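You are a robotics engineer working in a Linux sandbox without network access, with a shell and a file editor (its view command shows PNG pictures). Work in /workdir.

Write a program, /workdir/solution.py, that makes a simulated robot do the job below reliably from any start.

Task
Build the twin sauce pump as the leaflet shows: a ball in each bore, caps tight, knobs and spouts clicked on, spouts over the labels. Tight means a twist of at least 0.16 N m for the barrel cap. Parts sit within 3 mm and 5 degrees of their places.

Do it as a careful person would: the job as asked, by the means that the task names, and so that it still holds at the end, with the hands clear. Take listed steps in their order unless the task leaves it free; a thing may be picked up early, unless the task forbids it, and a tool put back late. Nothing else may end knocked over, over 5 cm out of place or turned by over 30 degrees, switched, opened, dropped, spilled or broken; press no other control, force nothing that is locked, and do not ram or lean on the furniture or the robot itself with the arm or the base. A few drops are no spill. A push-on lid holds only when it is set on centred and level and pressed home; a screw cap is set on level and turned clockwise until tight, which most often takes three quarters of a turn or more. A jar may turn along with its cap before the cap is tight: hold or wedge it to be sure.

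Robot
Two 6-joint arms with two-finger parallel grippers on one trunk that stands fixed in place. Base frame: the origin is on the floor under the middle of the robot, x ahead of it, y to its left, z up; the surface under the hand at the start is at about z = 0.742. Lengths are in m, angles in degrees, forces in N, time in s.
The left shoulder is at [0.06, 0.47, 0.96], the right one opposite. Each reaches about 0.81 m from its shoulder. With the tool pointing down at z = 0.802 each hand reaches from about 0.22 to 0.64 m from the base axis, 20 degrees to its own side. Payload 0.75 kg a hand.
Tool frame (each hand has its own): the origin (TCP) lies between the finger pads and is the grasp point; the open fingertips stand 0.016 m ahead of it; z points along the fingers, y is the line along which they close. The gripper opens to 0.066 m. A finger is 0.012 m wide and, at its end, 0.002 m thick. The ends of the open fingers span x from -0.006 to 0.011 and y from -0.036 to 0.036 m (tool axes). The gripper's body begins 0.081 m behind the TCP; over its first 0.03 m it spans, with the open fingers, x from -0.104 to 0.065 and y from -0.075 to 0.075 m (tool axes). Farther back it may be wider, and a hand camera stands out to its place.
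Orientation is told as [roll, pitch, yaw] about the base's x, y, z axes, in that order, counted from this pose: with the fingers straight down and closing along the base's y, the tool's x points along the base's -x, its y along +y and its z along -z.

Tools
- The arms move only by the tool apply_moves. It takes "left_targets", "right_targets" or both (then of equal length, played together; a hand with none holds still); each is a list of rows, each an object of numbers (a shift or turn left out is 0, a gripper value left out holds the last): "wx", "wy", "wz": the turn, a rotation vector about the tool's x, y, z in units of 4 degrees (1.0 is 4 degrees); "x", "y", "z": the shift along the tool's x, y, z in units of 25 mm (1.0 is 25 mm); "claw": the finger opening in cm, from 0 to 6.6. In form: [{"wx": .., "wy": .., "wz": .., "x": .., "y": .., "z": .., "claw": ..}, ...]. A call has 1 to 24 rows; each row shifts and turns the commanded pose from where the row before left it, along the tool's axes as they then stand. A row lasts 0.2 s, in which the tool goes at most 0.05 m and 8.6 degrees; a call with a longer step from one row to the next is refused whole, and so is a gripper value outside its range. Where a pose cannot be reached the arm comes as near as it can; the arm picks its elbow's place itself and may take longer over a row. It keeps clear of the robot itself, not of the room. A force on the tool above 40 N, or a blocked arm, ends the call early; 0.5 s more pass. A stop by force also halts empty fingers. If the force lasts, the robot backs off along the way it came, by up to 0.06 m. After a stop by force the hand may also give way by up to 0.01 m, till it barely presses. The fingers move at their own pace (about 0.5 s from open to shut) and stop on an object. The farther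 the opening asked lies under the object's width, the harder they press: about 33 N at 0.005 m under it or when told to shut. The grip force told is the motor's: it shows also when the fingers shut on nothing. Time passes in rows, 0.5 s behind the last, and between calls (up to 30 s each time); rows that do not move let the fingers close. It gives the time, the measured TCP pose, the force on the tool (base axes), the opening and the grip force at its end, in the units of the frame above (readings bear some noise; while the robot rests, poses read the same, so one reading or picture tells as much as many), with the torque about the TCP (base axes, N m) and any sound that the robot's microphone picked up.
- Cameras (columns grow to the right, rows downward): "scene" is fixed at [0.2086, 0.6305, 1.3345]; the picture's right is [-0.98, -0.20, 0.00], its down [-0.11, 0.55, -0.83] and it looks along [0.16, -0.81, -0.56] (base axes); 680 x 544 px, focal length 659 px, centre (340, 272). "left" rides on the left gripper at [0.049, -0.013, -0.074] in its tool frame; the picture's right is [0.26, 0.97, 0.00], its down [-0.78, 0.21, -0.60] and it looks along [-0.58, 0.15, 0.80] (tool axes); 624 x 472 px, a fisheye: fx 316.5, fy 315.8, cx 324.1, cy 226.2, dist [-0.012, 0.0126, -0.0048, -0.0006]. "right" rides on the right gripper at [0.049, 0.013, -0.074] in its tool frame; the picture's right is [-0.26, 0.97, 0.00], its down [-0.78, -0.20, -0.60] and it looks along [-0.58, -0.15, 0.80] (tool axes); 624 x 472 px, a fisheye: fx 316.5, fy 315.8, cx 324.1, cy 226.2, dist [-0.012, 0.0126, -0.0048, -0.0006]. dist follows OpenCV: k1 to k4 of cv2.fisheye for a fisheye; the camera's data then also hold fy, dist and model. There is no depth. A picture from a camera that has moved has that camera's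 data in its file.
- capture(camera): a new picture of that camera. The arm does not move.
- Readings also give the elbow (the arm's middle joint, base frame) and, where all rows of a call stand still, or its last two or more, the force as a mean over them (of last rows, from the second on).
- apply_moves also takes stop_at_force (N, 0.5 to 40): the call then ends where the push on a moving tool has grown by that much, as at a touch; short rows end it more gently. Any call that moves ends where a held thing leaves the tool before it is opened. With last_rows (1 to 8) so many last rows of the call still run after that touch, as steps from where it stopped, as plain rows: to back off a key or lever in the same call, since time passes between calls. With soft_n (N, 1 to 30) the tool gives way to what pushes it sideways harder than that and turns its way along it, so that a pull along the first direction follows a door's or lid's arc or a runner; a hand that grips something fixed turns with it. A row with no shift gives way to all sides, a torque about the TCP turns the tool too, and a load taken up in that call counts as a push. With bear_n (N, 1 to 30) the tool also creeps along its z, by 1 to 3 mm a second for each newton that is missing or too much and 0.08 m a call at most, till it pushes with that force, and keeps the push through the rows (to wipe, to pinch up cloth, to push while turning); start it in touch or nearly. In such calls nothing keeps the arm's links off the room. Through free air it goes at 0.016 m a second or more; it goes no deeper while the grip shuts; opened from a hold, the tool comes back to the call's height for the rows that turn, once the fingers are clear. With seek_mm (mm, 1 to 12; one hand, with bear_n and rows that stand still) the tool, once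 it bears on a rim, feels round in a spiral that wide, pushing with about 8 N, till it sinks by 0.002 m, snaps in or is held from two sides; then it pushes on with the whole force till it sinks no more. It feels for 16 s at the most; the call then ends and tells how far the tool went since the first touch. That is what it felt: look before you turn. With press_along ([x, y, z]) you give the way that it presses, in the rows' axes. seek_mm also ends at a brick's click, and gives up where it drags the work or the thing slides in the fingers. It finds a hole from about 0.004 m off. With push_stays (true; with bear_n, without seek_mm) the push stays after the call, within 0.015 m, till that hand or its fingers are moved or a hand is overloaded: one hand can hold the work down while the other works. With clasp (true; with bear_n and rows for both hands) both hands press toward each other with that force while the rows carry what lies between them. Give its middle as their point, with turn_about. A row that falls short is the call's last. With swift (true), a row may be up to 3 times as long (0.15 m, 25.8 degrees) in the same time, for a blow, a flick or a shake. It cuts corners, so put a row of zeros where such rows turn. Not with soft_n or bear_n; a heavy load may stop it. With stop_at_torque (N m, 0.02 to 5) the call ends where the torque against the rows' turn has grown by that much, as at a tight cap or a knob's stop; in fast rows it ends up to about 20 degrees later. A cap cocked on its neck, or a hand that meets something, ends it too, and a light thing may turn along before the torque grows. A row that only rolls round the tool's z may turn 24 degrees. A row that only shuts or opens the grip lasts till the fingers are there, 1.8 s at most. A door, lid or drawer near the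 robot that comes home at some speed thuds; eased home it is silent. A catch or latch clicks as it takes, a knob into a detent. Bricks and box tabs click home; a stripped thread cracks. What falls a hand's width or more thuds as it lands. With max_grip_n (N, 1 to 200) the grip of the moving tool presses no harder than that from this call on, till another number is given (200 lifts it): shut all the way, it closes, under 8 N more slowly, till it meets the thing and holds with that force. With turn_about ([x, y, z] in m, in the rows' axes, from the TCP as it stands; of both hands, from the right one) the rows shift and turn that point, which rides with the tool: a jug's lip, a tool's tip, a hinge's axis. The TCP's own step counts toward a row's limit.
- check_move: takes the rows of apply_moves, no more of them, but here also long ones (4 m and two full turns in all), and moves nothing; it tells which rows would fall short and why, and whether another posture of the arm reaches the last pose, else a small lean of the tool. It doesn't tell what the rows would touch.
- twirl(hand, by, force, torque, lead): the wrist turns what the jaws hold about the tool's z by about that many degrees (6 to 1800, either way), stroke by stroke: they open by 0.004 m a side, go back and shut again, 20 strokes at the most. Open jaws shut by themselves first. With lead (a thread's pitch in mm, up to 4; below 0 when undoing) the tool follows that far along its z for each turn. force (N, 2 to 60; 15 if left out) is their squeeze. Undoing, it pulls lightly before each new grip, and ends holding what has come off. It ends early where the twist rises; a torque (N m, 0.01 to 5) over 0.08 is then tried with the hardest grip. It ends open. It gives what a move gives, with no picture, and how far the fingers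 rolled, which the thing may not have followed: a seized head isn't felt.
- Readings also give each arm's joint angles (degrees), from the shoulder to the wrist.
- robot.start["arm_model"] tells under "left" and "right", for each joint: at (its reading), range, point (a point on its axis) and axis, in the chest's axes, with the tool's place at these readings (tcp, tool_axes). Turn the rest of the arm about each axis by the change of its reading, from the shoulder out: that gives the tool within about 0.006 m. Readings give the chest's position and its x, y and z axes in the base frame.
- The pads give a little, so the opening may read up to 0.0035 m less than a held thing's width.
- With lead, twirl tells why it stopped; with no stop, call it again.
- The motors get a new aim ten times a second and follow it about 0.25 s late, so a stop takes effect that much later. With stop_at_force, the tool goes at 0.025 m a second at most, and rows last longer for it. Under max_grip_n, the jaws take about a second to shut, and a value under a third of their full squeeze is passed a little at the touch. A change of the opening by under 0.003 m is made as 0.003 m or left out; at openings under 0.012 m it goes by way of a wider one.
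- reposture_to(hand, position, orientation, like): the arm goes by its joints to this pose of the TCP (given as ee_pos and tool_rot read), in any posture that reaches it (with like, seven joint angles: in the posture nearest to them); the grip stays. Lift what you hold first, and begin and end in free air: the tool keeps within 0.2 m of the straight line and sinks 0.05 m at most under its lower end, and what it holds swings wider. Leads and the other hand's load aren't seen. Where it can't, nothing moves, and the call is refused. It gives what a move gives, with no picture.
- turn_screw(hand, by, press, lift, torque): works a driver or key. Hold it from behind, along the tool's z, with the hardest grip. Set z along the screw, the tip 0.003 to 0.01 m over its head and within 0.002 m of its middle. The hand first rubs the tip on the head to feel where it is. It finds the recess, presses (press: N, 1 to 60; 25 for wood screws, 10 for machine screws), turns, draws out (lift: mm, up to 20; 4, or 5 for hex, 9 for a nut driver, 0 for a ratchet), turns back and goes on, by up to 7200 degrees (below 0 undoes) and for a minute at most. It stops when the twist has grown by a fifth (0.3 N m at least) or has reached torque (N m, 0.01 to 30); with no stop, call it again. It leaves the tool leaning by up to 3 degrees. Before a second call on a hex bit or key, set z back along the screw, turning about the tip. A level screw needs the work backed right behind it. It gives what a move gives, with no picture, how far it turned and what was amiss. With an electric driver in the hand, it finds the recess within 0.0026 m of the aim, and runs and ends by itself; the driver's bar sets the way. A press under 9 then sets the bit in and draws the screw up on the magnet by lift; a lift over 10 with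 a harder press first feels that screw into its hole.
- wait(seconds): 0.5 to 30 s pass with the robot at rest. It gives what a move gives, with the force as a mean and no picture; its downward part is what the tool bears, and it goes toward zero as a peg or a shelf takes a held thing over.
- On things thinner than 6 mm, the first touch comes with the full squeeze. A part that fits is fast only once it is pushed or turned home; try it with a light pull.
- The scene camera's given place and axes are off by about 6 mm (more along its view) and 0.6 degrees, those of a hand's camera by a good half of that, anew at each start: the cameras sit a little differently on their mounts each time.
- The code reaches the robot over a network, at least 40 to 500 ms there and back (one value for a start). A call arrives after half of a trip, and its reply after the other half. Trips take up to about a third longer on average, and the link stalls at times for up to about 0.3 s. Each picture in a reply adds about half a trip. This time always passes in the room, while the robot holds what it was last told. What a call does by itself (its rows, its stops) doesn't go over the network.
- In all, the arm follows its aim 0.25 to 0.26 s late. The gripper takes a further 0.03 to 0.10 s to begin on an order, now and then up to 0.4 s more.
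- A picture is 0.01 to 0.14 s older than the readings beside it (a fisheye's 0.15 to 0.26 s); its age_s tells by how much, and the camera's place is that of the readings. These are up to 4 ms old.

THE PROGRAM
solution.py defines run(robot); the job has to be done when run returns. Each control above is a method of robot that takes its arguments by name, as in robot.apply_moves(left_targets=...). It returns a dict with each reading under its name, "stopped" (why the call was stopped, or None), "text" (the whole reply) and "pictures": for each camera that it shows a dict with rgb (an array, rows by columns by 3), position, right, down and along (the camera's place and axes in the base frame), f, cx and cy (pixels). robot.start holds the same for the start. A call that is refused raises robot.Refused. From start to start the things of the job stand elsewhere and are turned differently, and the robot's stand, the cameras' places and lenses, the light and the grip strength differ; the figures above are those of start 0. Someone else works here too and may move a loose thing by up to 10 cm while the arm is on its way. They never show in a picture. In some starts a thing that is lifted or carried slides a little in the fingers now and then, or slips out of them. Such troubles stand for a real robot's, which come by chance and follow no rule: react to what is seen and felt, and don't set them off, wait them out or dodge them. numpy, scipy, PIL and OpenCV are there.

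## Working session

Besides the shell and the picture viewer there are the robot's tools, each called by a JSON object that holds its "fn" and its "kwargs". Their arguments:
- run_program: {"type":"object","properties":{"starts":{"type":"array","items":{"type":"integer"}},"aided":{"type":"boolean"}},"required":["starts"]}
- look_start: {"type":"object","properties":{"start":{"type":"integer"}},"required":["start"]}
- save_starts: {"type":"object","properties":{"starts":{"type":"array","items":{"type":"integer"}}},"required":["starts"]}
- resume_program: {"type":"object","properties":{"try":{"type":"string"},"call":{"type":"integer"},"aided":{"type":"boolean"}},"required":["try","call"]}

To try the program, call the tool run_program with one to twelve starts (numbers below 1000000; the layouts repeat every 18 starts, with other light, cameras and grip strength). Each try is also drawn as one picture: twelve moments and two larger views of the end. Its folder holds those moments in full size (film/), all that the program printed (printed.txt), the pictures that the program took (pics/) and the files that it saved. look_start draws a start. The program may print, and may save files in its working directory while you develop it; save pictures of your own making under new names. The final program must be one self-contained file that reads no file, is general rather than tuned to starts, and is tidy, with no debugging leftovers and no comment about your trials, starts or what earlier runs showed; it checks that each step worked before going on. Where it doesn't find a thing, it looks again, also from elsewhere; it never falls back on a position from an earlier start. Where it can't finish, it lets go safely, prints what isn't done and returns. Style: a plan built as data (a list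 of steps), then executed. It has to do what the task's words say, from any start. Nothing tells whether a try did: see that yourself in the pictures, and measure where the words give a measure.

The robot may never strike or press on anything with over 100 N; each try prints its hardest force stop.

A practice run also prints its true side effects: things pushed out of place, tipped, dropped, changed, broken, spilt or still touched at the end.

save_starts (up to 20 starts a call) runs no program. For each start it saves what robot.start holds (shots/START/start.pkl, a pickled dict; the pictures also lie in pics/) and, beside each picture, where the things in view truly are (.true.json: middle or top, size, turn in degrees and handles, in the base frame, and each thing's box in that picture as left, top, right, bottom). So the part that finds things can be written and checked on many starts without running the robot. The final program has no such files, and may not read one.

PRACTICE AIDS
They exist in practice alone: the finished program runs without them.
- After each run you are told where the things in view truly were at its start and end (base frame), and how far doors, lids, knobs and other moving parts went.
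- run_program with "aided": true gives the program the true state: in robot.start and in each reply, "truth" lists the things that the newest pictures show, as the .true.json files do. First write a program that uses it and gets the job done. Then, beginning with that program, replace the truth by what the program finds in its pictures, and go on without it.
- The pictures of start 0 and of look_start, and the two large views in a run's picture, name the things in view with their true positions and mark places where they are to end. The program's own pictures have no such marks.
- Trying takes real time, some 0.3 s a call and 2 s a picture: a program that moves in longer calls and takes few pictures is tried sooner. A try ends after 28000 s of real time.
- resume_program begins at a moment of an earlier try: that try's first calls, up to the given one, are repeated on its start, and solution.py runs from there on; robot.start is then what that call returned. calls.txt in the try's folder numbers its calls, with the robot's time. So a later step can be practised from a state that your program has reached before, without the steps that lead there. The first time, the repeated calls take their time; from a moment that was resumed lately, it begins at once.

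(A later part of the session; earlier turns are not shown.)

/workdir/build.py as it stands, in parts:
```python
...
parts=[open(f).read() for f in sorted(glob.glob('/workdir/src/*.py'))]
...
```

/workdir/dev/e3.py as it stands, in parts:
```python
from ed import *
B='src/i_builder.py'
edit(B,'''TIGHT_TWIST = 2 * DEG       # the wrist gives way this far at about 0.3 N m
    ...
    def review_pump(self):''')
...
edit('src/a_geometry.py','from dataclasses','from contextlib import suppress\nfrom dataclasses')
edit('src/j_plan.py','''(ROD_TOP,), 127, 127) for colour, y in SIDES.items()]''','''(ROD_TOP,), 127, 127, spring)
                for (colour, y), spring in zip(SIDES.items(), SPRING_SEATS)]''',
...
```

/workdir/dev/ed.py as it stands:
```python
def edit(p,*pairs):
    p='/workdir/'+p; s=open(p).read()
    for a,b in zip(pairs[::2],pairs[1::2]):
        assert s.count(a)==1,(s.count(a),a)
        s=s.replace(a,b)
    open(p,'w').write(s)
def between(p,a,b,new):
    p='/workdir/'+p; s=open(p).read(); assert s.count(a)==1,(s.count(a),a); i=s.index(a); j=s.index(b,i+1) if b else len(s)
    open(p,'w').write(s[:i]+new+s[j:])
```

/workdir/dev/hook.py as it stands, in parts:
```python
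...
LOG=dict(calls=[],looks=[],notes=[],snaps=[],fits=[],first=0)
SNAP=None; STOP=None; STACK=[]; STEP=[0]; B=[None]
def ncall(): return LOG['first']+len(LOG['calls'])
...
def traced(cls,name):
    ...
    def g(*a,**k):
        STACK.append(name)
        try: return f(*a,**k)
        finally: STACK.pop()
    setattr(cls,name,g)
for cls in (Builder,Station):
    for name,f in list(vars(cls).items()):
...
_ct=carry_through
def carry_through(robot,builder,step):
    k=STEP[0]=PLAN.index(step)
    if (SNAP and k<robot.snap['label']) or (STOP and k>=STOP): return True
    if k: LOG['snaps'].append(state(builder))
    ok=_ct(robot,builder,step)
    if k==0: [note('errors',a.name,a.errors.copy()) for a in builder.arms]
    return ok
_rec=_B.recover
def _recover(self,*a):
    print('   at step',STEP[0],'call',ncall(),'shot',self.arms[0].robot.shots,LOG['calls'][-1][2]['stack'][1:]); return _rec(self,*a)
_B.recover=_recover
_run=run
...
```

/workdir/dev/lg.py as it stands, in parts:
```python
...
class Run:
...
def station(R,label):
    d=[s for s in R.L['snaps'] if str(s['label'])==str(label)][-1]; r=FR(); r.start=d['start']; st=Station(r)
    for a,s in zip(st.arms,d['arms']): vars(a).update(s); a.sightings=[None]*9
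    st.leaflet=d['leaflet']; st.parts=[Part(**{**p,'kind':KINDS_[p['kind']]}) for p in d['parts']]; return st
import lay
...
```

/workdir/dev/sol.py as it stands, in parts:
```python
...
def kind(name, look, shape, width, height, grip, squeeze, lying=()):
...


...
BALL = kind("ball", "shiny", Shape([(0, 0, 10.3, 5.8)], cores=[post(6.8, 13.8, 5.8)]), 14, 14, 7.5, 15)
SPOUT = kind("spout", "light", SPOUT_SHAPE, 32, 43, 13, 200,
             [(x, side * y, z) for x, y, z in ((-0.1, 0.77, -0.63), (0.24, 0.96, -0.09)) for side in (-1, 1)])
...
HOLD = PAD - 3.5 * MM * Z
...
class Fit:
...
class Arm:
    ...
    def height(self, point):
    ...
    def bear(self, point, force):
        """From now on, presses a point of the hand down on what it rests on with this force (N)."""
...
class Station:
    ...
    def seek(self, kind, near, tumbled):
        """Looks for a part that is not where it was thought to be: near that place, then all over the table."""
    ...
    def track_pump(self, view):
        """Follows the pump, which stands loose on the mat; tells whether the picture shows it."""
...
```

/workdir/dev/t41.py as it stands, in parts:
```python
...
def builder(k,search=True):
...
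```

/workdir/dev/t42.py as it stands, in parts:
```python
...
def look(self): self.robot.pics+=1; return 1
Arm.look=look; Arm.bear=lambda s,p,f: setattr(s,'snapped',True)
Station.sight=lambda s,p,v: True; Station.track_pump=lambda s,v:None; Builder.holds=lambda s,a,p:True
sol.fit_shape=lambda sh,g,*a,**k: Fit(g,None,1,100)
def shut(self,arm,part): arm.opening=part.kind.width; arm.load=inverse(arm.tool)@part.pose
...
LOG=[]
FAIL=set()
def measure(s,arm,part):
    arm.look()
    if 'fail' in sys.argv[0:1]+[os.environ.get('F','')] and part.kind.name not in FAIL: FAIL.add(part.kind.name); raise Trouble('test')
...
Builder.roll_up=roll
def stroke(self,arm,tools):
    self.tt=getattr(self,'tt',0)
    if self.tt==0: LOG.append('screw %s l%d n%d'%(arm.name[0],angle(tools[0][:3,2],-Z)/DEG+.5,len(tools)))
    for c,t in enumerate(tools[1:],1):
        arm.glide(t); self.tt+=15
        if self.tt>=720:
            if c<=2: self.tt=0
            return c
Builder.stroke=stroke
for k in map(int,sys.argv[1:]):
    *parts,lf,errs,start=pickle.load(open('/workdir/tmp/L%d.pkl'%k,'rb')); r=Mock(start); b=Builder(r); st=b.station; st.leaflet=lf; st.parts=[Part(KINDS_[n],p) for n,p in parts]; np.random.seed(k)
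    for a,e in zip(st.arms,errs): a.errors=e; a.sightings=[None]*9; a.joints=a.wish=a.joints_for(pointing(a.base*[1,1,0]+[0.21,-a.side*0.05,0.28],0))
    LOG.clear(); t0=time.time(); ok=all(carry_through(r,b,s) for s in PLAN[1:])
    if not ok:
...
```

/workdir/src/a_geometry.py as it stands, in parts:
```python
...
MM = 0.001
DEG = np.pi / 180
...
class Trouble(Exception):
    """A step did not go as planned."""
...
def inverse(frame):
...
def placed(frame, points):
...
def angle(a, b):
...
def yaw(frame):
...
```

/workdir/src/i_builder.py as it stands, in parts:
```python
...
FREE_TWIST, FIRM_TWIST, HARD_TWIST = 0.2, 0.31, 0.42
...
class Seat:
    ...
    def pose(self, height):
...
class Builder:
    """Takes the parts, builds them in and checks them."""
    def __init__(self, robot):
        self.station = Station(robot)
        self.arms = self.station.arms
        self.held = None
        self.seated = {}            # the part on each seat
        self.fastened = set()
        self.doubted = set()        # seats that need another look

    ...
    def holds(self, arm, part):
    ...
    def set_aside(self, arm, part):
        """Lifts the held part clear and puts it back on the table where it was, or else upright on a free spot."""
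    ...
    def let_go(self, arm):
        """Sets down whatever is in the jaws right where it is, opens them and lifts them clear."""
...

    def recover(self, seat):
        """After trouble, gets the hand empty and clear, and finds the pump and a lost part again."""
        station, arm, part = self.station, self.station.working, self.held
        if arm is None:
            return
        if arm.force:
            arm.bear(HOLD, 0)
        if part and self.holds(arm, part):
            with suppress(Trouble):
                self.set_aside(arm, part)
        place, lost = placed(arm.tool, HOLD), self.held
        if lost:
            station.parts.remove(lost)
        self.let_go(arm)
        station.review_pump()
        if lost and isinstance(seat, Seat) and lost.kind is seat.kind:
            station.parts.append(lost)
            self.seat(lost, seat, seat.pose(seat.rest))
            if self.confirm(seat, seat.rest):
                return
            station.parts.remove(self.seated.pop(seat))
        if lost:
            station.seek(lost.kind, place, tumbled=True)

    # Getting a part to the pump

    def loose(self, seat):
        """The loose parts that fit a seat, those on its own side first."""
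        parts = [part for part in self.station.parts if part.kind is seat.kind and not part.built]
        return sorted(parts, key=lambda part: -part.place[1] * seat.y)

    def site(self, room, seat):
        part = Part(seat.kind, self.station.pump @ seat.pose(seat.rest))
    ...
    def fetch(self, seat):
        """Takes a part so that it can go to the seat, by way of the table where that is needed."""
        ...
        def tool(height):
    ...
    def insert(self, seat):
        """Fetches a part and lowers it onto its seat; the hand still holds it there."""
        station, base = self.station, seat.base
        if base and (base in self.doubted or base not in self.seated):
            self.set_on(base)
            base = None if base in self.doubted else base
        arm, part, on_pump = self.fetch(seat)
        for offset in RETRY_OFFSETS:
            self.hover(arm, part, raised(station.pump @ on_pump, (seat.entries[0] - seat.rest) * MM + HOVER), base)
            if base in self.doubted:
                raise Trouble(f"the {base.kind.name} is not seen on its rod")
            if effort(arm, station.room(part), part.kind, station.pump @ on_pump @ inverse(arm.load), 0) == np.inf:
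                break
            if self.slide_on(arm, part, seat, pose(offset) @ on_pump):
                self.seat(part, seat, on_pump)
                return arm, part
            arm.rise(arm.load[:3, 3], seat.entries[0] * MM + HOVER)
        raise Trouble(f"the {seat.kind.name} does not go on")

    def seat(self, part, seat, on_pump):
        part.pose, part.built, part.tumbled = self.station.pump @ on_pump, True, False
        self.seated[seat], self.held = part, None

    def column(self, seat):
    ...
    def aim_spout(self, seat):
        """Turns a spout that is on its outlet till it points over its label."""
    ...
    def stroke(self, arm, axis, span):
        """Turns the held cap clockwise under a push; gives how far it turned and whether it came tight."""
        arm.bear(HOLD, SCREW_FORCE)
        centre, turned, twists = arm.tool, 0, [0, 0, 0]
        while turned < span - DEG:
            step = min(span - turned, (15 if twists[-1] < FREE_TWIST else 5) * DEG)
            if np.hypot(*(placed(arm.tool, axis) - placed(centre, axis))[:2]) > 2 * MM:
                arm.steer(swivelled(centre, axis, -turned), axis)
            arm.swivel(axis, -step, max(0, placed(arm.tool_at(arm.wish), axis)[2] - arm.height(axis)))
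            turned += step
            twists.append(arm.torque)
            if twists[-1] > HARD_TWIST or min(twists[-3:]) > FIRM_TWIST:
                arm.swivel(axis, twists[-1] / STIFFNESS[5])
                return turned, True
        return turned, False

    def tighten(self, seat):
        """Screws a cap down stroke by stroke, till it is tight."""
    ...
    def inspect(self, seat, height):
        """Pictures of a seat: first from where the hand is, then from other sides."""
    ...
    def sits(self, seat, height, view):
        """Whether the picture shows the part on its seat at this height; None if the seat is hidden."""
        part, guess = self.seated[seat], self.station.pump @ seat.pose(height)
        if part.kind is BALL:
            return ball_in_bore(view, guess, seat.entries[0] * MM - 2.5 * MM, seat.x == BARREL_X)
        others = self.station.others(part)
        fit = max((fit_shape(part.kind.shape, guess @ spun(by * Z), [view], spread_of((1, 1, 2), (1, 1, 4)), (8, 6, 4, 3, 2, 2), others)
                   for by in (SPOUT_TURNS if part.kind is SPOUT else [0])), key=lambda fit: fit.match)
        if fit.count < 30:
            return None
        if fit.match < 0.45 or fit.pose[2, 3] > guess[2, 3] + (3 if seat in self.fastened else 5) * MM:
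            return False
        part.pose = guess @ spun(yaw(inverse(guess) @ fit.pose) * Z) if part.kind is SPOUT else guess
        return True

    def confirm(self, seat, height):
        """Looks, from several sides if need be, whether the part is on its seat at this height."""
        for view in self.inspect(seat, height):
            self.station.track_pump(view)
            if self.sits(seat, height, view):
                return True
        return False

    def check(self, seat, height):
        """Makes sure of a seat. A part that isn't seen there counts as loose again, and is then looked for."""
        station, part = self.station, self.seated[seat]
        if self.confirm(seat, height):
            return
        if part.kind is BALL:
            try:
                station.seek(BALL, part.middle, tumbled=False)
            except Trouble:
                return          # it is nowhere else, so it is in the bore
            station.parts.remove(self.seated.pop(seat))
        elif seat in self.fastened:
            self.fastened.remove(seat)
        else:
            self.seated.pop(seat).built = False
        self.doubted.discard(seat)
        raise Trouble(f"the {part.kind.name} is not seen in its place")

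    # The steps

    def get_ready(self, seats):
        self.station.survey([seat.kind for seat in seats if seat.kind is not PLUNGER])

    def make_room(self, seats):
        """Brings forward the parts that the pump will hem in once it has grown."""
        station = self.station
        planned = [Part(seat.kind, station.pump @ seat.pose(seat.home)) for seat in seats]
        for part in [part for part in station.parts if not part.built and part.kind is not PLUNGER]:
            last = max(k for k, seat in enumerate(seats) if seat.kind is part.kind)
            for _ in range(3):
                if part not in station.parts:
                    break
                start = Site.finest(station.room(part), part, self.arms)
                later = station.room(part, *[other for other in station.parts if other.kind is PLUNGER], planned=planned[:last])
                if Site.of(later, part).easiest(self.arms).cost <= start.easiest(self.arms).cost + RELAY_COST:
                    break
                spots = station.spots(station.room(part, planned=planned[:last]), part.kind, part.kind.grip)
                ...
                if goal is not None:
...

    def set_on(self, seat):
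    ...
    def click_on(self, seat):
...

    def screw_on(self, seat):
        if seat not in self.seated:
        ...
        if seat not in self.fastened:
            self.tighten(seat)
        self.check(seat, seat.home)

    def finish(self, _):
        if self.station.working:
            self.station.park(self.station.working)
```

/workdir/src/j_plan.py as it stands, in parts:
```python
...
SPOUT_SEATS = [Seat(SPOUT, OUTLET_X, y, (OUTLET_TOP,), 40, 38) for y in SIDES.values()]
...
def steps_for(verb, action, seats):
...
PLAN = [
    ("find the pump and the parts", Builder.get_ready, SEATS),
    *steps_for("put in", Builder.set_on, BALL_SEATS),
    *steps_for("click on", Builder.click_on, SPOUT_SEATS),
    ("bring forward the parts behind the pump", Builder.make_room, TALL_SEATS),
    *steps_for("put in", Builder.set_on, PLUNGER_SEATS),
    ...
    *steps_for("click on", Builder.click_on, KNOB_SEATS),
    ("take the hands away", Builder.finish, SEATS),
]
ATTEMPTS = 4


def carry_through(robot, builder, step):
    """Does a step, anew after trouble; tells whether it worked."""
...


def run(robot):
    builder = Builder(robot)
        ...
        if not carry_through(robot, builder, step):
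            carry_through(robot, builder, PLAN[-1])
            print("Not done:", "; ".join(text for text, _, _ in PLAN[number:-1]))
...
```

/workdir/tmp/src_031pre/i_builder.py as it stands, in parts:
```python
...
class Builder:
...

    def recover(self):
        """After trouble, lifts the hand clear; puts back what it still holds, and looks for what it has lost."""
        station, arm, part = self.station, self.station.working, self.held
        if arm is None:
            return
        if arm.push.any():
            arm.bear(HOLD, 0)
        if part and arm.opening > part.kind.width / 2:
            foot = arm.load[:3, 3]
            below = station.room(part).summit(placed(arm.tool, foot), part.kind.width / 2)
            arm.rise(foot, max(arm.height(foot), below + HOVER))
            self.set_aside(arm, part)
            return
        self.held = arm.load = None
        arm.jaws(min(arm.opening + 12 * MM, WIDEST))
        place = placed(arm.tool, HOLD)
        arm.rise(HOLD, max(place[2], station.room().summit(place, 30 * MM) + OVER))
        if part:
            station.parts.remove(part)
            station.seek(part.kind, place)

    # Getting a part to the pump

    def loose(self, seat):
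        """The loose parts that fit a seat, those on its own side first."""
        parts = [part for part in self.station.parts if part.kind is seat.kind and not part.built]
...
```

```bash
cd /workdir/dev && cat > e4.py <<'EOF'
from ed import *
p='src/i_builder.py'
edit(p,
'''        self.held = None
        self.seated = {} ''','''        self.held = self.bound_for = None       # the part in the jaws, and the seat that it is fetched for
        self.seated = {} ''')
between(p,'    def recover(self, seat):','    # Getting a part to the pump','''    def recover(self):
        """After trouble, gets the hand empty and clear, and finds the pump and a lost part again."""
        station, arm, seat = self.station, self.station.working, self.bound_for
        if arm is None:
            return
        if arm.force:
            arm.bear(HOLD, 0)
        if self.held and self.holds(arm, self.held):
            with suppress(Trouble):
                self.set_aside(arm, self.held)
        place, lost = placed(arm.tool, HOLD), self.held
        if lost:
            station.parts.remove(lost)
        self.let_go(arm)
        station.review_pump()
        if lost and seat and np.hypot(*(place - placed(station.pump @ seat.pose(0), 0 * Z))[:2]) < 25 * MM:
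            station.parts.append(lost)
            self.seat(lost, seat, seat.pose(seat.rest))
            if self.confirm(seat, seat.home if lost.kind is BALL else seat.rest):
                return
            station.parts.remove(self.seated.pop(seat))
        if lost:
            station.seek(lost.kind, place, tumbled=True)

''')
edit(p,
'''            self.set_on(base)
            base = None if base in self.doubted else base
        arm, part, on_pump = self.fetch(seat)
''','''            self.set_on(base)
            base = None
        self.bound_for = seat
        arm, part, on_pump = self.fetch(seat)
''',
'''        self.seated[seat], self.held = part, None
''','''        self.seated[seat], self.held, self.bound_for = part, None, None
''',
'''        centre, turned, twists = arm.tool, 0, [0, 0, 0]
''','''        centre, turned, twists = arm.tool, 0, [FREE_TWIST]
''',
'''        if fit.count < 30:
            return None
        if fit.match < 0.45 or fit.pose[2, 3] > guess[2, 3] + (3 if seat in self.fastened else 5) * MM:
            return False
''','''        if fit.count < 30:
            return None
        if fit.match < 0.45 or fit.pose[2, 3] > guess[2, 3] + (3 if seat in self.fastened else 5) * MM:
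            return False
        if part.kind is SPOUT and np.linalg.inv(fit.firmness)[5, 5] > (1.2 * DEG) ** 2:
            return None
''')
between(p,'    def check(self, seat, height):','    # The steps','''    def check(self, seat, height):
        """Makes sure of a seat. A part that isn't seen there counts as loose again; a fastened one the second time."""
        station, part = self.station, self.seated[seat]
        doubted = seat in self.doubted
        self.doubted.discard(seat)
        if self.confirm(seat, height):
            return
        if part.kind is BALL:
            try:
                station.seek(BALL, part.middle, tumbled=False)
            except Trouble:
                return          # it is nowhere else, so it is in the bore
            station.parts.remove(self.seated.pop(seat))
        elif seat in self.fastened and not doubted:
            self.doubted.add(seat)
        else:
            self.fastened.discard(seat)
            self.seated.pop(seat).built = False
        raise Trouble(f"the {part.kind.name} is not seen in its place")

''')
edit(p,'''            self.tighten(seat)
        self.check(seat, seat.home)
''','''            self.tighten(seat)
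        if not self.confirm(seat, seat.home):
            self.fastened.remove(seat)
            self.check(seat, seat.rest)
            raise Trouble(f"the {seat.kind.name} is not screwed down")
''')
p='src/j_plan.py'
between(p,'ATTEMPTS = 4','def run(robot)','''ATTEMPTS = 6


def carry_through(builder, step):
    """Does a step, anew after trouble; tells whether it worked."""
    text, action, subject = step
    for _ in range(ATTEMPTS):
        try:
            action(builder, subject)
            return True
        except Exception as trouble:
            print(f"Trouble with '{text}': {trouble}")
        try:
            builder.recover()
        except Exception as trouble:
            print(f"Trouble in backing off: {trouble}")
    return False


''')
edit(p,'carry_through(robot, builder, step):','carry_through(builder, step):','carry_through(robot, builder, PLAN[-1])','carry_through(builder, PLAN[-1])',
'''    ("take the hands away"''','''    *steps_for("look again at", Builder.click_on, SPOUT_SEATS),
    ("take the hands away"''')
p='dev/hook.py'
edit(p,'def carry_through(robot,builder,step):\n    k=STEP[0]=PLAN.index(step)','def carry_through(builder,step):\n    robot=builder.arms[0].robot; k=STEP[0]=PLAN.index(step)','_ct(robot,builder,step)','_ct(builder,step)',
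"def _recover(self,*a):\n","def _recover(self,*a):\n    if LASTEXC[0]: print(LASTEXC[0]); LASTEXC[0]=None\n",
"        try: return f(*a,**k)\n","        try: return f(*a,**k)\n        except Trouble: raise\n        except Exception: LASTEXC[0]=traceback.format_exc()[-900:]; raise\n",
"SNAP=None;","LASTEXC=[None]; SNAP=None;")
EOF
python3 e4.py && cd .. && python3 build.py && python3 -c "
import sys; sys.path.insert(0,'dev'); import sol; print(len(sol.PLAN))"; cat dev/s2.py dev/s1.py dev/t60.py | head -120
```

```text
21
# fits per look, with truth
from lg import *
import sys
R=Run(sys.argv[1]+'/'); k=int(sys.argv[1].split('start')[1])%18; O,_=lay.layout(k); steps=[int(a) for a in sys.argv[2:]]
def yaw(P): return np.arctan2(P[1,0],P[0,0])/DEG
for l in R.looks:
    if l['tag']=='cal' or (steps and l['stack'][0] not in steps): continue
    out=[]
    F=[f for f in R.L['fits'] if f['shot']==l['shot']]
    for nm in dict.fromkeys(f['name'] for f in F):
        fs=[f for f in F if f['name']==nm]; f=max(fs,key=lambda f:f['match']); P=f['pose']
        if nm=='pump': out.append('pump m%.2f n%d %s y%.1f'%(f['match'],f['count'],P[:3,3]/MM,yaw(P))); continue
        sh=[q for n,q in KINDS_.items() if n.split()[-1]==nm][0].shape; mid=placed(P,sh.middle)
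        T=[t for t in (l['truth'] or []) if t['name'].split()[-1]==nm]; s=''
        if T:
            t=min(T,key=lambda t:np.linalg.norm(np.array(t['centre'])-O-mid)); s=' err %s'%((mid-np.array(t['centre'])+O)/MM)+' true tilt %s'%t.get('tilt')+(' turn %s'%(t.get('turn',t.get('yaw'))) if nm=='spout' else '')
        d=between(f['guess'],P)
        out.append('%s m%s n%d at %s tilt %.1f%s d(%.1f,%.1f)%s'%(nm,'/'.join('%.2f'%f['match'] for f in fs),f['count'],P[:3,3]/MM,angle(P[:3,2],Z)/DEG,' yaw %.0f'%yaw(P) if nm=='spout' else '',np.linalg.norm(d[:3])/MM,np.linalg.norm(d[3:])/DEG,s))
    print(l['shot'],'c%d'%l['call'],l['hand'][0],l['stack'][0],l['tag'],' | '.join(out))
# calls and time per step / activity
from lg import *
import sys,collections
R=Run(sys.argv[1]+'/'); t=None; C=collections.OrderedDict(); A=collections.Counter(); N=collections.Counter()
for n,kw,d in R.calls:
    dt=0 if t is None else d.get('time_s',t)-t; t=d.get('time_s',t); s=d['stack']
    e=C.setdefault(s[0],[0,0,0]); e[0]+=1; e[1]+=dt; e[2]+=n=='capture'
    key=(s[-2] if len(s)>2 else '')+'.'+s[-1]+('*' if n=='capture' else ''); A[key]+=dt; N[key]+=1
print(' '.join('%d:%d/%ds/%dp'%(k,*v) for k,v in C.items()))
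print(' '.join('%s %d/%ds;'%(k,N[k],v) for k,v in A.most_common(24)))
from lg import *
RUNS=('030_start0','030_start2','030_start3','030_start5','030_start6','030_start7','030_start10','030_start11','030_start17')
for n in RUNS:
    R=Run(n+'/'); o=[]
    for l in R.looks:
        if l['stack'][0] in(1,2,3,4) and l['tag']=='peer':
            s=BALL_SEATS[l['stack'][0]-1]; v=R.view(l); st=Station.__new__(Station); st.pump=l['pump']; st.parts=[]; st.track_pump(v)
            c=placed(st.pump@s.pose(s.home),[0,0,0.007]); a=angle(v.eye-c,Z)/DEG
            if a>9: continue
            disc=np.vstack([around(c,Z,r*MM,0.7*MM)[0] for r in(0.8,1.6,2.4,3.2,4,4.8)]); rim=around(placed(st.pump@s.pose(s.entries[0]-2.5),[0,0,0]),Z,(15 if s.x>0 else 10.2)*MM,MM)[0]
            g=v.smooth.mean(2); d=sample(g,v.project(disc)[None])[0]; r=np.median(sample(g,v.project(rim)[None]))
            o.append('%s%s a%.0f q25 %.2f med %.2f sh %.2f'%('E' if 'empty' in l['stack'] else 'B','b' if s.x>0 else 'o',a,np.quantile(d,.25)/r,np.median(d)/r,sample(v.looks['shiny'],v.project(disc)[None]).mean()))
    print(n,' | '.join(o))
for n in RUNS:
    R=Run(n+'/'); o=[]
    for l in R.looks:
        k=l['stack'][0]
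        if k in(14,15,16,17) and l['tag']=='hover' and l['stack'][-3]=='insert':
            s=SEATS[k-4]; v=R.view(l); st=Station.__new__(Station); st.pump=l['pump']; st.parts=[Part(KINDS_[a],p.copy(),built=q) for a,p,q in l['parts']]
            st.parts[l['held']].pose=l['tool']@l['load']; st.track_pump(v)
            part=min([p for p in st.parts if p.built and p.kind is s.kind],key=lambda p:abs(p.pose[1,3]-s.y*MM)); g=st.pump@s.pose(s.home)
            f=fit_shape(s.kind.shape,g,[v],spread_of((1,1,2),(1,1,4)),(8,6,4,3,2,2),st.others(part))
            o.append('%s m%.2f n%d z%.0f like %.2f'%(s.kind.name,f.match,f.count,f.pose[2,3]/MM,likeness(s.kind,g,np.zeros((1,3)),v)[0]))
    print(n,' | '.join(o))
```

```bash
cd /workdir/dev && cat > e5.py <<'EOF'
from ed import *
p='src/i_builder.py'
between(p,'    def confirm(self, seat, height):','    def check(self','''    def confirm(self, seat, height):
        """Looks, from several sides if need be, whether the part is on its seat at this height."""
        believed = seat in self.fastened
        for view in self.inspect(seat, height):
            self.station.track_pump(view)
            verdict = self.sits(seat, height, view)
            if verdict:
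                return True
            believed &= verdict is None
        return believed

''')
p='dev/t42.py'
between(p,'def stroke(self,arm,tools):','for k in map','''_s=Builder.stroke
def stroke(self,arm,axis,span):
    self.tt=getattr(self,'tt',0)
    if self.tt==0: LOG.append('screw %s l%d n%d'%(arm.name[0],angle(arm.tool[:3,2],-Z)/DEG+.5,span/DEG/15+.5))
    left=720*DEG-self.tt; arm.torque=0
    turned,_=_s(self,arm,axis,min(span,left)); self.tt+=turned
    if self.tt>719*DEG: self.tt=0; return turned,True
    return turned,False
Builder.stroke=stroke
''')
edit(p,"Station.track_pump=lambda s,v:None;","Station.track_pump=lambda s,v:True; Builder.sits=lambda s,*a:True;",
"def measure(s,arm,part):","def measure(s,arm,part,base=None):",
"carry_through(r,b,s)","carry_through(b,s)","Arm.bear=lambda s,p,f: setattr(s,'snapped',True)","Arm.bear=lambda s,p,f: setattr(s,'snapped',True)",
"Fit(g,None,1,100)","Fit(g,np.eye(6)*1e9,1,100)")
EOF
python3 e5.py && cd .. && python3 build.py && cd dev && (timeout 560 python3 t42.py 0 1 2 3 4 5 6 7 8 > ../tmp/d1.txt 2>&1 & timeout 560 python3 t42.py 9 10 11 12 13 14 15 16 17 > ../tmp/d2.txt 2>&1; wait; cat ../tmp/d1.txt ../tmp/d2.txt | cut -c1-900)
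```

```text
Trouble with 'click on the knob at x = 25, y = 50 mm': the spout does not turn over its label
Trouble with 'click on the knob at x = 25, y = 50 mm': the spout does not turn over its label
Trouble with 'click on the knob at x = 25, y = 50 mm': the spout does not turn over its label
Trouble with 'click on the knob at x = 25, y = 50 mm': the spout does not turn over its label
Trouble with 'click on the knob at x = 25, y = 50 mm': the spout does not turn over its label
Trouble with 'click on the knob at x = 25, y = 50 mm': the spout does not turn over its label
   part [-102.  -140.7   14. ] 0.00011459665254114654 -180.0 leaflet [-211.  209.] []
    take left 
    take right 0:22 f10.5 c38 10:21 f9.7 c44 -10:22 f9.7 c46 18:19 f9.1 c53 -18:22 f9.2 c56 26:17 f8.7 c50 -26:20 f8.7 c35 33:17 f8.3 c48 -33:20 f8.4 c33 40:17 f8.1 c36 -40:20 f8.2 c19 46:17 f8.0 c25 52:15 f7.9 c15
    seat left 52:2 f151.9 c11
    seat right 0:22 f154.5 c16 10:19 f153.7 c15 -10:16 f153.7 c15 18:16 f153.1 c14 -18:13 f153.2 c14 26:14 f152.7 c14 -26:13 f152.7 c14 33:14 f152.3 c14 -33:13 f152.4 c14 40:14 f152.1 c13 -40:14 f152.2 c13 46:12 f152.0 c13 52:12 f151.9 c13
0 False pump [0.45, -0.09] calls 934 rows 4049 pics 120 t24 Lball(-128,266) c3.0 l0/26 e98/38 k17; Lball(56,178) c2.6 l10/18 e46/40 k26; Rspout(-126,188)>(-111,-220) c1.1 l40/35 e60/86 k27; Rspout(-162,-141)>(-118,-235) c0.9 l40/35 e83/97 k12; Lplunger(120,245) c3.5 l33/33 e72/49 k72; Rcap(110,37) c5.3 l33/33 e36/70 k5; screw r l18 n6; screw r l0 n20; Lspring(-51,203) c2.6 l33/33 e56/49 k38
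Trouble with 'click on the knob at x = 25, y = 50 mm': the spout does not turn over its label
Trouble with 'click on the knob at x = 25, y = 50 mm': the spout does not turn over its label
Trouble with 'click on the knob at x = 25, y = 50 mm': the spout does not turn over its label
Trouble with 'click on the knob at x = 25, y = 50 mm': the spout does not turn over its label
Trouble with 'click on the knob at x = 25, y = 50 mm': the spout does not turn over its label
Trouble with 'click on the knob at x = 25, y = 50 mm': the spout does not turn over its label
   part [ -86.  -153.2   14. ] 0.00011459665254114654 -180.0 leaflet [-211.  209.] []
    take left 26:4 f8.7 c19 -26:3 f8.7 c-3 33:6 f8.3 c13 -33:5 f8.4 c5 40:6 f8.1 c6 -40:6 f8.2 c-3 46:4 f8.0 c1 52:4 f7.9 c-3
    take right 0:22 f10.5 c38 10:21 f9.7 c43 -10:23 f9.7 c44 18:19 f9.1 c46 -18:22 f9.2 c42 26:17 f8.7 c47 -26:20 f8.7 c38 33:17 f8.3 c47 -33:20 f8.4 c37 40:17 f8.1 c36 -40:20 f8.2 c19 46:17 f8.0 c25 52:15 f7.9 c15
    seat left 18:2 f153.1 c14 -18:2 f153.2 c14 26:6 f152.7 c14 -26:5 f152.7 c14 33:8 f152.3 c14 -33:6 f152.4 c14 40:8 f152.1 c13 -40:7 f152.2 c13 46:9 f152.0 c13 52:7 f151.9 c13
    seat right 0:16 f154.5 c16 10:12 f153.7 c15 -10:10 f153.7 c15 18:12 f153.1 c14 -18:10 f153.2 c14 26:12 f152.7 c14 -26:10 f152.7 c14 33:12 f152.3 c14 -33:11 f152.4 c14 40:12 f152.1 c13 -40:12 f152.2 c13 46:10 f152.0 c13 52:10 f151.9 c13
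1 False pump [0.4, 0.01] calls 916 rows 4656 pics 117 t26 Rball(95,-45) c2.9 l26/0 e42/55 k15; Rspout(-107,-73)>(-131,8) c3.8 l26/49 e48/82 k5; Rspout(-137,-211)>(-41,-224) c7.7 l0/0 e114/100 k19; Rspout(-44,-225)>(-67,-232) c0.9 l33/42 e77/69 k27; screw l l0 n20; screw r l0 n20
Trouble with 'click on the knob at x = 25, y = 50 mm': the spout does not turn over its label
Trouble with 'click on the knob at x = 25, y = 50 mm': the spout does not turn over its label
Trouble with 'click on the knob at x = 25, y = 50 mm': the spout does not turn over its label
Trouble with 'click on the knob at x = 25, y = 50 mm': the spout does not turn over its label
Trouble with 'click on the knob at x = 25, y = 50 mm': the spout does not turn over its label
Trouble with 'click on the knob at x = 25, y = 50 mm': the spout does not turn over its label
   part [-115.   -36.7   14. ] 0.00011459665254114654 -180.0 leaflet [-215.  205.] []
    take left 0:22 f10.5 c19 10:22 f9.7 c12 -10:22 f9.7 c7 18:22 f9.1 c6 -18:23 f9.2 c6 26:20 f8.7 c7 -26:19 f8.7 c8 33:15 f8.3 c9 -33:15 f8.4 c5 40:13 f8.1 c2 -40:13 f8.2 c-3 46:11 f8.0 c-2 52:10 f7.9 c-5
    take right 0:22 f10.5 c19 10:22 f9.7 c12 -10:22 f9.7 c7 18:18 f9.1 c4 -18:16 f9.2 c4 26:16 f8.7 c3 -26:14 f8.7 c3 33:12 f8.3 c2 -33:12 f8.4 c2 40:11 f8.1 c2 -40:11 f8.2 c3 46:9 f8.0 c1 52:8 f7.9 c-5
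    seat left 10:6 f153.7 c15 -10:6 f153.7 c15 18:10 f153.1 c14 -18:8 f153.2 c14 26:10 f152.7 c14 -26:8 f152.7 c14 33:10 f152.3 c14 -33:8 f152.4 c14 40:10 f152.1 c13 -40:10 f152.2 c13 46:8 f152.0 c13 52:8 f151.9 c13
    seat right 18:6 f153.1 c14 -18:4 f153.2 c14 26:8 f152.7 c14 -26:6 f152.7 c14 33:9 f152.3 c14 -33:9 f152.4 c14 40:10 f152.1 c13 -40:10 f152.2 c13 46:10 f152.0 c13 52:8 f151.9 c13
2 False pump [0.39, 0.06] calls 948 rows 4556 pics 121 t25 Lspout(-135,110)>(14,213) c8.5 l0/0 e106/98 k7; Lspout(14,209)>(-6,250) c0.8 l40/35 e74/76 k24; Lspout(-141,-130)>(-6,250) c1.0 l40/35 e50/76 k17; screw l l0 n20; screw l l10 n7; Rspring(130,-56) c4.4 l26/26 e32/60 k7
Trouble with 'click on the knob at x = 25, y = 50 mm': the spout does not turn over its label
Trouble with 'click on the knob at x = 25, y = 50 mm': the spout does not turn over its label
Trouble with 'click on the knob at x = 25, y = 50 mm': the spout does not turn over its label
Trouble with 'click on the knob at x = 25, y = 50 mm': the spout does not turn over its label
Trouble with 'click on the knob at x = 25, y = 50 mm': the spout does not turn over its label
Trouble with 'click on the knob at x = 25, y = 50 mm': the spout does not turn over its label
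   part [  -5.5 -154.2   14. ] 0.00011459665254114654 -180.0 leaflet [-231.  189.] []
    take left 33:4 f8.3 c-7 -33:3 f8.4 c-6 40:5 f8.1 c-4 -40:4 f8.2 c-6 46:4 f8.0 c-7 52:3 f7.9 c-8
    take right 0:22 f10.5 c32 10:21 f9.7 c33 -10:23 f9.7 c38 18:21 f9.1 c37 -18:23 f9.2 c43 26:18 f8.7 c40 -26:21 f8.7 c22 33:18 f8.3 c47 -33:21 f8.4 c15 40:17 f8.1 c36 -40:20 f8.2 c7 46:17 f8.0 c25 52:14 f7.9 c15
    seat left 18:6 f153.1 c14 -18:6 f153.2 c14 26:8 f152.7 c14 -26:8 f152.7 c14 33:9 f152.3 c14 -33:8 f152.4 c14 40:9 f152.1 c13 -40:8 f152.2 c13 46:9 f152.0 c13 52:9 f151.9 c13
    seat right 0:22 f154.5 c16 10:22 f153.7 c15 -10:18 f153.7 c15 18:16 f153.1 c14 -18:14 f153.2 c14 26:15 f152.7 c14 -26:12 f152.7 c14 33:14 f152.3 c14 -33:13 f152.4 c14 40:14 f152.1 c13 -40:14 f152.2 c13 46:12 f152.0 c13 52:12 f151.9 c13
3 False pump [0.35, 0.01] calls 892 rows 4694 pics 115 t22 Rball(110,-289) c3.9 l11/0 e98/54 k3; Rspout(115,-49)>(-47,160) c2.3 l33/42 e50/49 k11; Rspout(43,-283)>(8,-250) c4.0 l40/35 e83/73 k2; screw l l0 n19; screw r l0 n19
Trouble with 'click on the knob at x = 25, y = -50 mm': the spout does not turn over its label
Trouble with 'click on the knob at x = 25, y = -50 mm': the spout does not turn over its label
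Trouble with 'click on the knob at x = 25, y = -50 mm': the spout does not turn over its label
Trouble with 'click on the knob at x = 25, y = -50 mm': the spout does not turn over its label
Trouble with 'click on the knob at x = 25, y = -50 mm': the spout does not turn over its label
Trouble with 'click on the knob at x = 25, y = -50 mm': the spout does not turn over its label
Traceback (most recent call last):
  File "/workdir/dev/t42.py", line 50, in <module>
    seat=[s for s in SEATS if s not in b.seated][0]; p=b.loose(seat)[0]; room=st.room(p); print('   part',p.place/MM,p.tilt/DEG,np.arctan2(-p.pose[1,2],-p.pose[0,2])/DEG,'leaflet',np.array(lf)/MM,[(q.kind.name,((q.place-p.place)[:2]/MM).round().tolist()) for q in st.parts if 0<np.linalg.norm(q.place-p.place)<0.08])
         ~~~~~~~~~~~~~~~~~~~~~~~~~~~~~~~~~~~~~~~^^^
IndexError: list index out of range
Trouble with 'click on the knob at x = 25, y = 50 mm': the spout does not turn over its label
Trouble with 'click on the knob at x = 25, y = 50 mm': the spout does not turn over its label
Trouble with 'click on the knob at x = 25, y = 50 mm': the spout does not turn over its label
Trouble with 'click on the knob at x = 25, y = 50 mm': the spout does not turn over its label
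Trouble with 'click on the knob at x = 25, y = 50 mm': the spout does not turn over its label
Trouble with 'click on the knob at x = 25, y = 50 mm': the spout does not turn over its label
   part [ -82.5 -224.7   14. ] 0.00011459665254114654 -180.0 leaflet [-167.  253.] []
    take left 18:5 f9.1 c48 -18:4 f9.2 c24 26:7 f8.7 c53 -26:5 f8.7 c10 33:8 f8.3 c42 -33:8 f8.4 c28 40:7 f8.1 c31 -40:7 f8.2 c19 46:6 f8.0 c25 52:6 f7.9 c15
    take right 0:22 f10.5 c50 10:22 f9.7 c47 -10:22 f9.7 c48 18:22 f9.1 c52 -18:23 f9.2 c52 26:19 f8.7 c56 -26:21 f8.7 c43 33:19 f8.3 c48 -33:21 f8.4 c34 40:18 f8.1 c36 -40:20 f8.2 c19 46:16 f8.0 c25 52:13 f7.9 c15
    seat left 0:22 f154.5 c16 10:14 f153.7 c15 -10:12 f153.7 c15 18:13 f153.1 c14 -18:11 f153.2 c14 26:13 f152.7 c14 -26:12 f152.7 c14 33:13 f152.3 c14 -33:12 f152.4 c14 40:13 f152.1 c13 -40:12 f152.2 c13 46:12 f152.0 c13 52:10 f151.9 c13
    seat right 26:4 f152.7 c14 -26:3 f152.7 c14 33:6 f152.3 c14 -33:6 f152.4 c14 40:7 f152.1 c13 -40:7 f152.2 c13 46:8 f152.0 c13 52:6 f151.9 c13
9 False pump [0.4, 0.11] calls 906 rows 3931 pics 117 t27 Lspout(-129,232)>(-117,211) c8.6 l0/0 e130/126 k6; Lspout(-120,209)>(-111,235) c0.8 l40/35 e108/102 k25; Lspout(-108,-132)>(-95,249) c1.4 l33/42 e86/95 k16; Rplunger(120,-245) c2.9 l26/26 e74/45 k54; screw l l0 n20; screw l l0 n19
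Traceback (most recent call last):
  File "/workdir/dev/t42.py", line 46, in <module>
    *parts,lf,errs,start=pickle.load(open('/workdir/tmp/L%d.pkl'%k,'rb')); r=Mock(start); b=Builder(r); st=b.station; st.leaflet=lf; st.parts=[Part(KINDS_[n],p) for n,p in parts]; np.random.seed(k)
                                     ~~~~^^^^^^^^^^^^^^^^^^^^^^^^^^^^^^^
FileNotFoundError: [Errno 2] No such file or directory: '/workdir/tmp/L10.pkl'
```

```bash
cd /workdir/dev && cat > e6.py <<'EOF'
from ed import *
p='src/i_builder.py'
between(p,'''        for _ in range(3):
            if abs(yaw(inverse(self.station.pump) @ self.seated[seat].pose))''','    def screw_on','''
    def fit_spout(self, seat):
        self.click_on(seat)
        for _ in range(3):
            if abs(yaw(inverse(self.station.pump) @ self.seated[seat].pose)) < 3 * DEG:
                return
            self.aim_spout(seat)
            self.check(seat, seat.home)
        raise Trouble("the spout does not turn over its label")

''')
edit('src/j_plan.py','Builder.click_on, SPOUT_SEATS),\n    ("bring','Builder.fit_spout, SPOUT_SEATS),\n    ("bring','"look again at", Builder.click_on','"look again at", Builder.fit_spout')
edit('dev/lg.py',"st.leaflet=d['leaflet'];","vars(st).update({k:v for k,v in d.get('station',{}).items() if k in('leaflet','pump')});")
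EOF
python3 e6.py && cd .. && python3 build.py && cd dev && python3 - <<'EOF'
from lg import *
import os
for k in range(18):
    if os.path.exists('/workdir/tmp/L%d.pkl'%k): continue
    R=Run('030_start%d/'%k); d=[s for s in R.L['snaps'] if s['label']==1][0]
    lf=d['station']['leaflet'] if 'station' in d else d['leaflet']
    pickle.dump([(p['kind'],p['pose']) for p in d['parts']]+[lf,[a['errors'] for a in d['arms']],d['start']],open('/workdir/tmp/L%d.pkl'%k,'wb')); print(k)
EOF
(timeout 560 python3 t42.py 0 1 2 3 4 5 6 7 8 > ../tmp/d1.txt 2>&1 & timeout 560 python3 t42.py 9 10 11 12 13 14 15 16 17 > ../tmp/d2.txt 2>&1; wait; cat ../tmp/d1.txt ../tmp/d2.txt | cut -c1-700)
```

```text
10
11
17
0 True pump [0.45, -0.09] calls 689 rows 3083 pics 79 t22 Lball(-128,266) c3.0 l0/26 e98/38 k17; Lball(56,178) c2.6 l10/18 e46/40 k26; Rspout(-126,188)>(-111,-220) c1.1 l40/35 e60/86 k27; Rspout(-162,-141)>(-118,-235) c0.9 l40/35 e83/97 k12; Lplunger(120,245) c3.5 l33/33 e72/49 k72; Rcap(110,37) c5.3 l33/33 e36/70 k5; screw r l18 n6; screw r l0 n20; Lspring(-51,203) c2.6 l33/33 e56/49 k38
1 True pump [0.4, 0.01] calls 672 rows 3239 pics 76 t23 Rball(95,-45) c2.9 l26/0 e42/55 k15; Rspout(-107,-73)>(-131,8) c3.8 l26/49 e48/82 k5; Rspout(-137,-211)>(-41,-224) c7.7 l0/0 e114/100 k19; Rspout(-44,-225)>(-67,-232) c0.9 l33/42 e77/69 k27; screw l l0 n20; screw r l0 n20
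2 True pump [0.39, 0.06] calls 703 rows 3134 pics 80 t22 Lspout(-135,110)>(14,213) c8.5 l0/0 e106/98 k7; Lspout(14,209)>(-6,250) c0.8 l40/35 e74/76 k24; Lspout(-141,-130)>(-6,250) c1.0 l40/35 e50/76 k17; screw l l0 n20; screw l l10 n7; Rspring(130,-56) c4.4 l26/26 e32/60 k7
3 True pump [0.35, 0.01] calls 646 rows 3147 pics 74 t19 Rball(110,-289) c3.9 l11/0 e98/54 k3; Rspout(115,-49)>(-47,160) c2.3 l33/42 e50/49 k11; Rspout(43,-283)>(8,-250) c4.0 l40/35 e83/73 k2; screw l l0 n19; screw r l0 n19
4 True pump [0.4, -0.04] calls 706 rows 3227 pics 80 t25 Lspout(-129,76)>(-57,167) c7.6 l0/0 e74/86 k19; Lspout(-59,165)>(-8,248) c1.0 l40/35 e76/55 k20; Rspout(-37,-167)>(-39,-166) c1.3 l33/42 e61/71 k8; screw l l18 n7; screw r l0 n20
5 True pump [0.49, 0.05] calls 782 rows 3547 pics 89 t45 Lball(167,222) c11.7 l41/10 e38/46 k1; Lball(-171,-105) c2.9 l10/26 e50/42 k23; Lspout(-21,211)>(-79,252) c1.0 l33/42 e48/62 k20; Lspout(-177,43)>(6,216) c2.2 l40/35 e95/57 k11; Lcollar(109,2)>(-56,256) c27.9 l33/33 e37/75 k-2; Rplunger(120,-245) c3.7 l33/33 e62/45 k44; Lcap(147,81) c2.6 l33/33 e45/74 k10; screw l l18 n7; screw r l33 n4; Rspring(-133,-309) c2.7 l33/33 e83/45 k26; Rcollar(-30,-223) c2.7 l33/33 e56/43 k20
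6 True pump [0.44, 0.06] calls 733 rows 3341 pics 83 t50 Rball(133,-113) c13.9 l28/18 e37/53 k-0; Lspout(-152,50)>(-145,96) c0.8 l40/35 e52/65 k13; Rspout(-127,-182)>(-72,-182) c7.5 l0/0 e88/79 k28; Lspout(-74,-180)>(-6,235) c1.1 l40/35 e53/57 k22; Rplunger(120,-245) c2.7 l26/26 e70/51 k54; screw l l0 n20; Lcap(102,-34) c6.5 l33/33 e40/65 k2; screw r l26 n5
7 True pump [0.45, -0.09] calls 735 rows 3264 pics 83 t44 Rball(133,61) c6.3 l34/10 e36/53 k8; Rball(164,14) c4.2 l33/0 e36/66 k12; Lspout(-199,125)>(-150,251) c7.8 l0/0 e75/99 k8; Rspout(-149,255)>(-96,-190) c0.9 l40/35 e49/77 k22; Rspout(123,-54)>(-132,56) c12.0 l14/14 e43/80 k12; Rspout(-134,59)>(-96,-190) c0.8 l40/35 e58/77 k19; Lplunger(120,245) c3.6 l33/33 e71/48 k72; screw r l18 n6; screw r l0 n19; Lcollar(-27,280) c2.6 l33/33 e55/46 k29
8 True pump [0.45, 0.11] calls 671 rows 3076 pics 77 t22 Rball(-60,-276) c3.9 l0/33 e83/40 k16; Lball(96,-23) c3.6 l20/0 e50/47 k6; Lspout(-124,85)>(-141,190) c1.0 l40/35 e115/93 k19; Rspout(62,-196)>(-142,-112) c1.4 l33/42 e73/64 k16; Rplunger(120,-245) c4.1 l33/33 e66/40 k44; screw l l0 n19; screw l l10 n8; Lcollar(-2,-171) c2.9 l33/33 e46/75 k8
9 True pump [0.4, 0.11] calls 661 rows 2966 pics 76 t24 Lspout(-129,232)>(-117,211) c8.6 l0/0 e130/126 k6; Lspout(-120,209)>(-111,235) c0.8 l40/35 e108/102 k25; Lspout(-108,-132)>(-95,249) c1.4 l33/42 e86/95 k16; Rplunger(120,-245) c2.9 l26/26 e74/45 k54; screw l l0 n20; screw l l0 n19
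10 True pump [0.46, 0.01] calls 765 rows 3575 pics 86 t42 Lball(161,220) c10.1 l14/0 e28/46 k1; Lspout(108,71)>(-132,47) c13.1 l33/33 e29/76 k22; Lspout(-134,44)>(-53,233) c0.9 l40/35 e57/61 k14; Rspout(-82,-167)>(-53,-233) c1.3 l40/35 e104/57 k31; Lknob(119,-8)>(-152,65) c11.8 l33/33 e31/54 k3; screw l l18 n8; screw r l18 n6
11 True pump [0.45, 0.01] calls 724 rows 3296 pics 82 t59 Rball(124,-71) c5.9 l28/33 e45/43 k12; Rball(156,-193) c9.8 l10/26 e31/46 k2; Rball(175,-249) c5.7 l14/10 e36/56 k3; Lspout(-168,115)>(-143,248) c0.8 l40/35 e75/88 k33; Rspout(-54,-222)>(-145,-156) c1.1 l40/35 e67/62 k16; screw l l18 n8; screw r l18 n6; Lcollar(91,68) c3.5 l33/33 e48/76 k8
12 True pump [0.45, 0.11] calls 715 rows 3279 pics 81 t28 Rball(74,-123) c4.7 l33/26 e52/43 k11; Lspout(-90,172)>(-149,48) c7.5 l0/0 e106/98 k17; Lspout(-149,44)>(-141,175) c0.8 l40/35 e71/90 k22; Rspout(-97,-156)>(-141,-139) c1.3 l40/35 e69/60 k19; Rplunger(120,-245) c4.3 l33/33 e66/39 k44; screw l l0 n19; screw l l10 n6; Rspring(33,-250) c3.6 l40/40 e53/49 k19; Rcollar(84,-301) c5.1 l33/33 e54/37 k4; Rknob(21,-302) c3.4 l40/40 e58/46 k22
13 True pump [0.41, 0.06] calls 687 rows 3256 pics 78 t24 Lball(81,247) c2.6 l26/0 e101/71 k9; Lspout(-126,0)>(-117,124) c1.1 l33/42 e96/71 k16; Rspout(106,-78)>(-127,-247) c1.6 l33/42 e51/73 k18; screw l l0 n20; screw r l18 n7
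14 True pump [0.4, 0.06] calls 707 rows 3258 pics 80 t32 Lball(141,-87) c5.1 l33/0 e32/73 k12; Lspout(277,213)>(-143,28) c16.0 l22/22 e38/84 k10; Lspout(-150,30)>(-144,28) c1.1 l33/42 e52/57 k11; Rspout(-53,-259)>(-98,-248) c1.1 l40/35 e81/73 k27; screw l l0 n20; Lcap(112,-16) c2.5 l18/18 e39/57 k6; screw r l18 n7
15 True pump [0.45, 0.11] calls 713 rows 3153 pics 81 t33 Lspout(-177,114)>(-150,101) c8.4 l0/0 e114/109 k7; Lspout(-149,105)>(-95,252) c0.8 l40/35 e87/90 k15; Lspout(135,73)>(-153,-149) c11.7 l17/17 e55/67 k11; Lspout(-149,-149)>(-95,252) c0.9 l40/35 e56/90 k20; Rplunger(120,-245) c4.3 l33/33 e67/39 k44; Lcap(31,-154) c5.1 l26/26 e36/89 k3; screw l l0 n19; screw l l10 n8; Rcollar(-47,-311) c3.4 l33/33 e62/37 k24
16 True pump [0.39, 0.01] calls 672 rows 3251 pics 76 t28 Lspout(-152,28)>(-2,191) c11.7 l14/14 e69/101 k11; Lspout(0,194)>(-8,248) c0.8 l40/35 e55/70 k12; Rspout(-166,-150)>(-125,-119) c1.3 l40/35 e102/72 k16; screw l l0 n20; screw r l0 n21
17 True pump [0.46, 0.01] calls 743 rows 3359 pics 84 t42 Rball(80,-49) c6.1 l34/10 e42/55 k6; Lspout(-153,87)>(-95,234) c1.2 l33/42 e78/64 k11; Rspout(-149,-21)>(-147,-199) c5.2 l26/49 e89/63 k20; Rspring(127,-23)>(-108,-1) c10.0 l33/33 e33/79 k6; Lcap(116,51) c4.8 l26/26 e40/67 k2; screw l l18 n8; screw r l18 n6
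```

```bash
cd /workdir && cp -r src tmp/src_031 && python3 build.py hook.py
```

```text
(no output)
```

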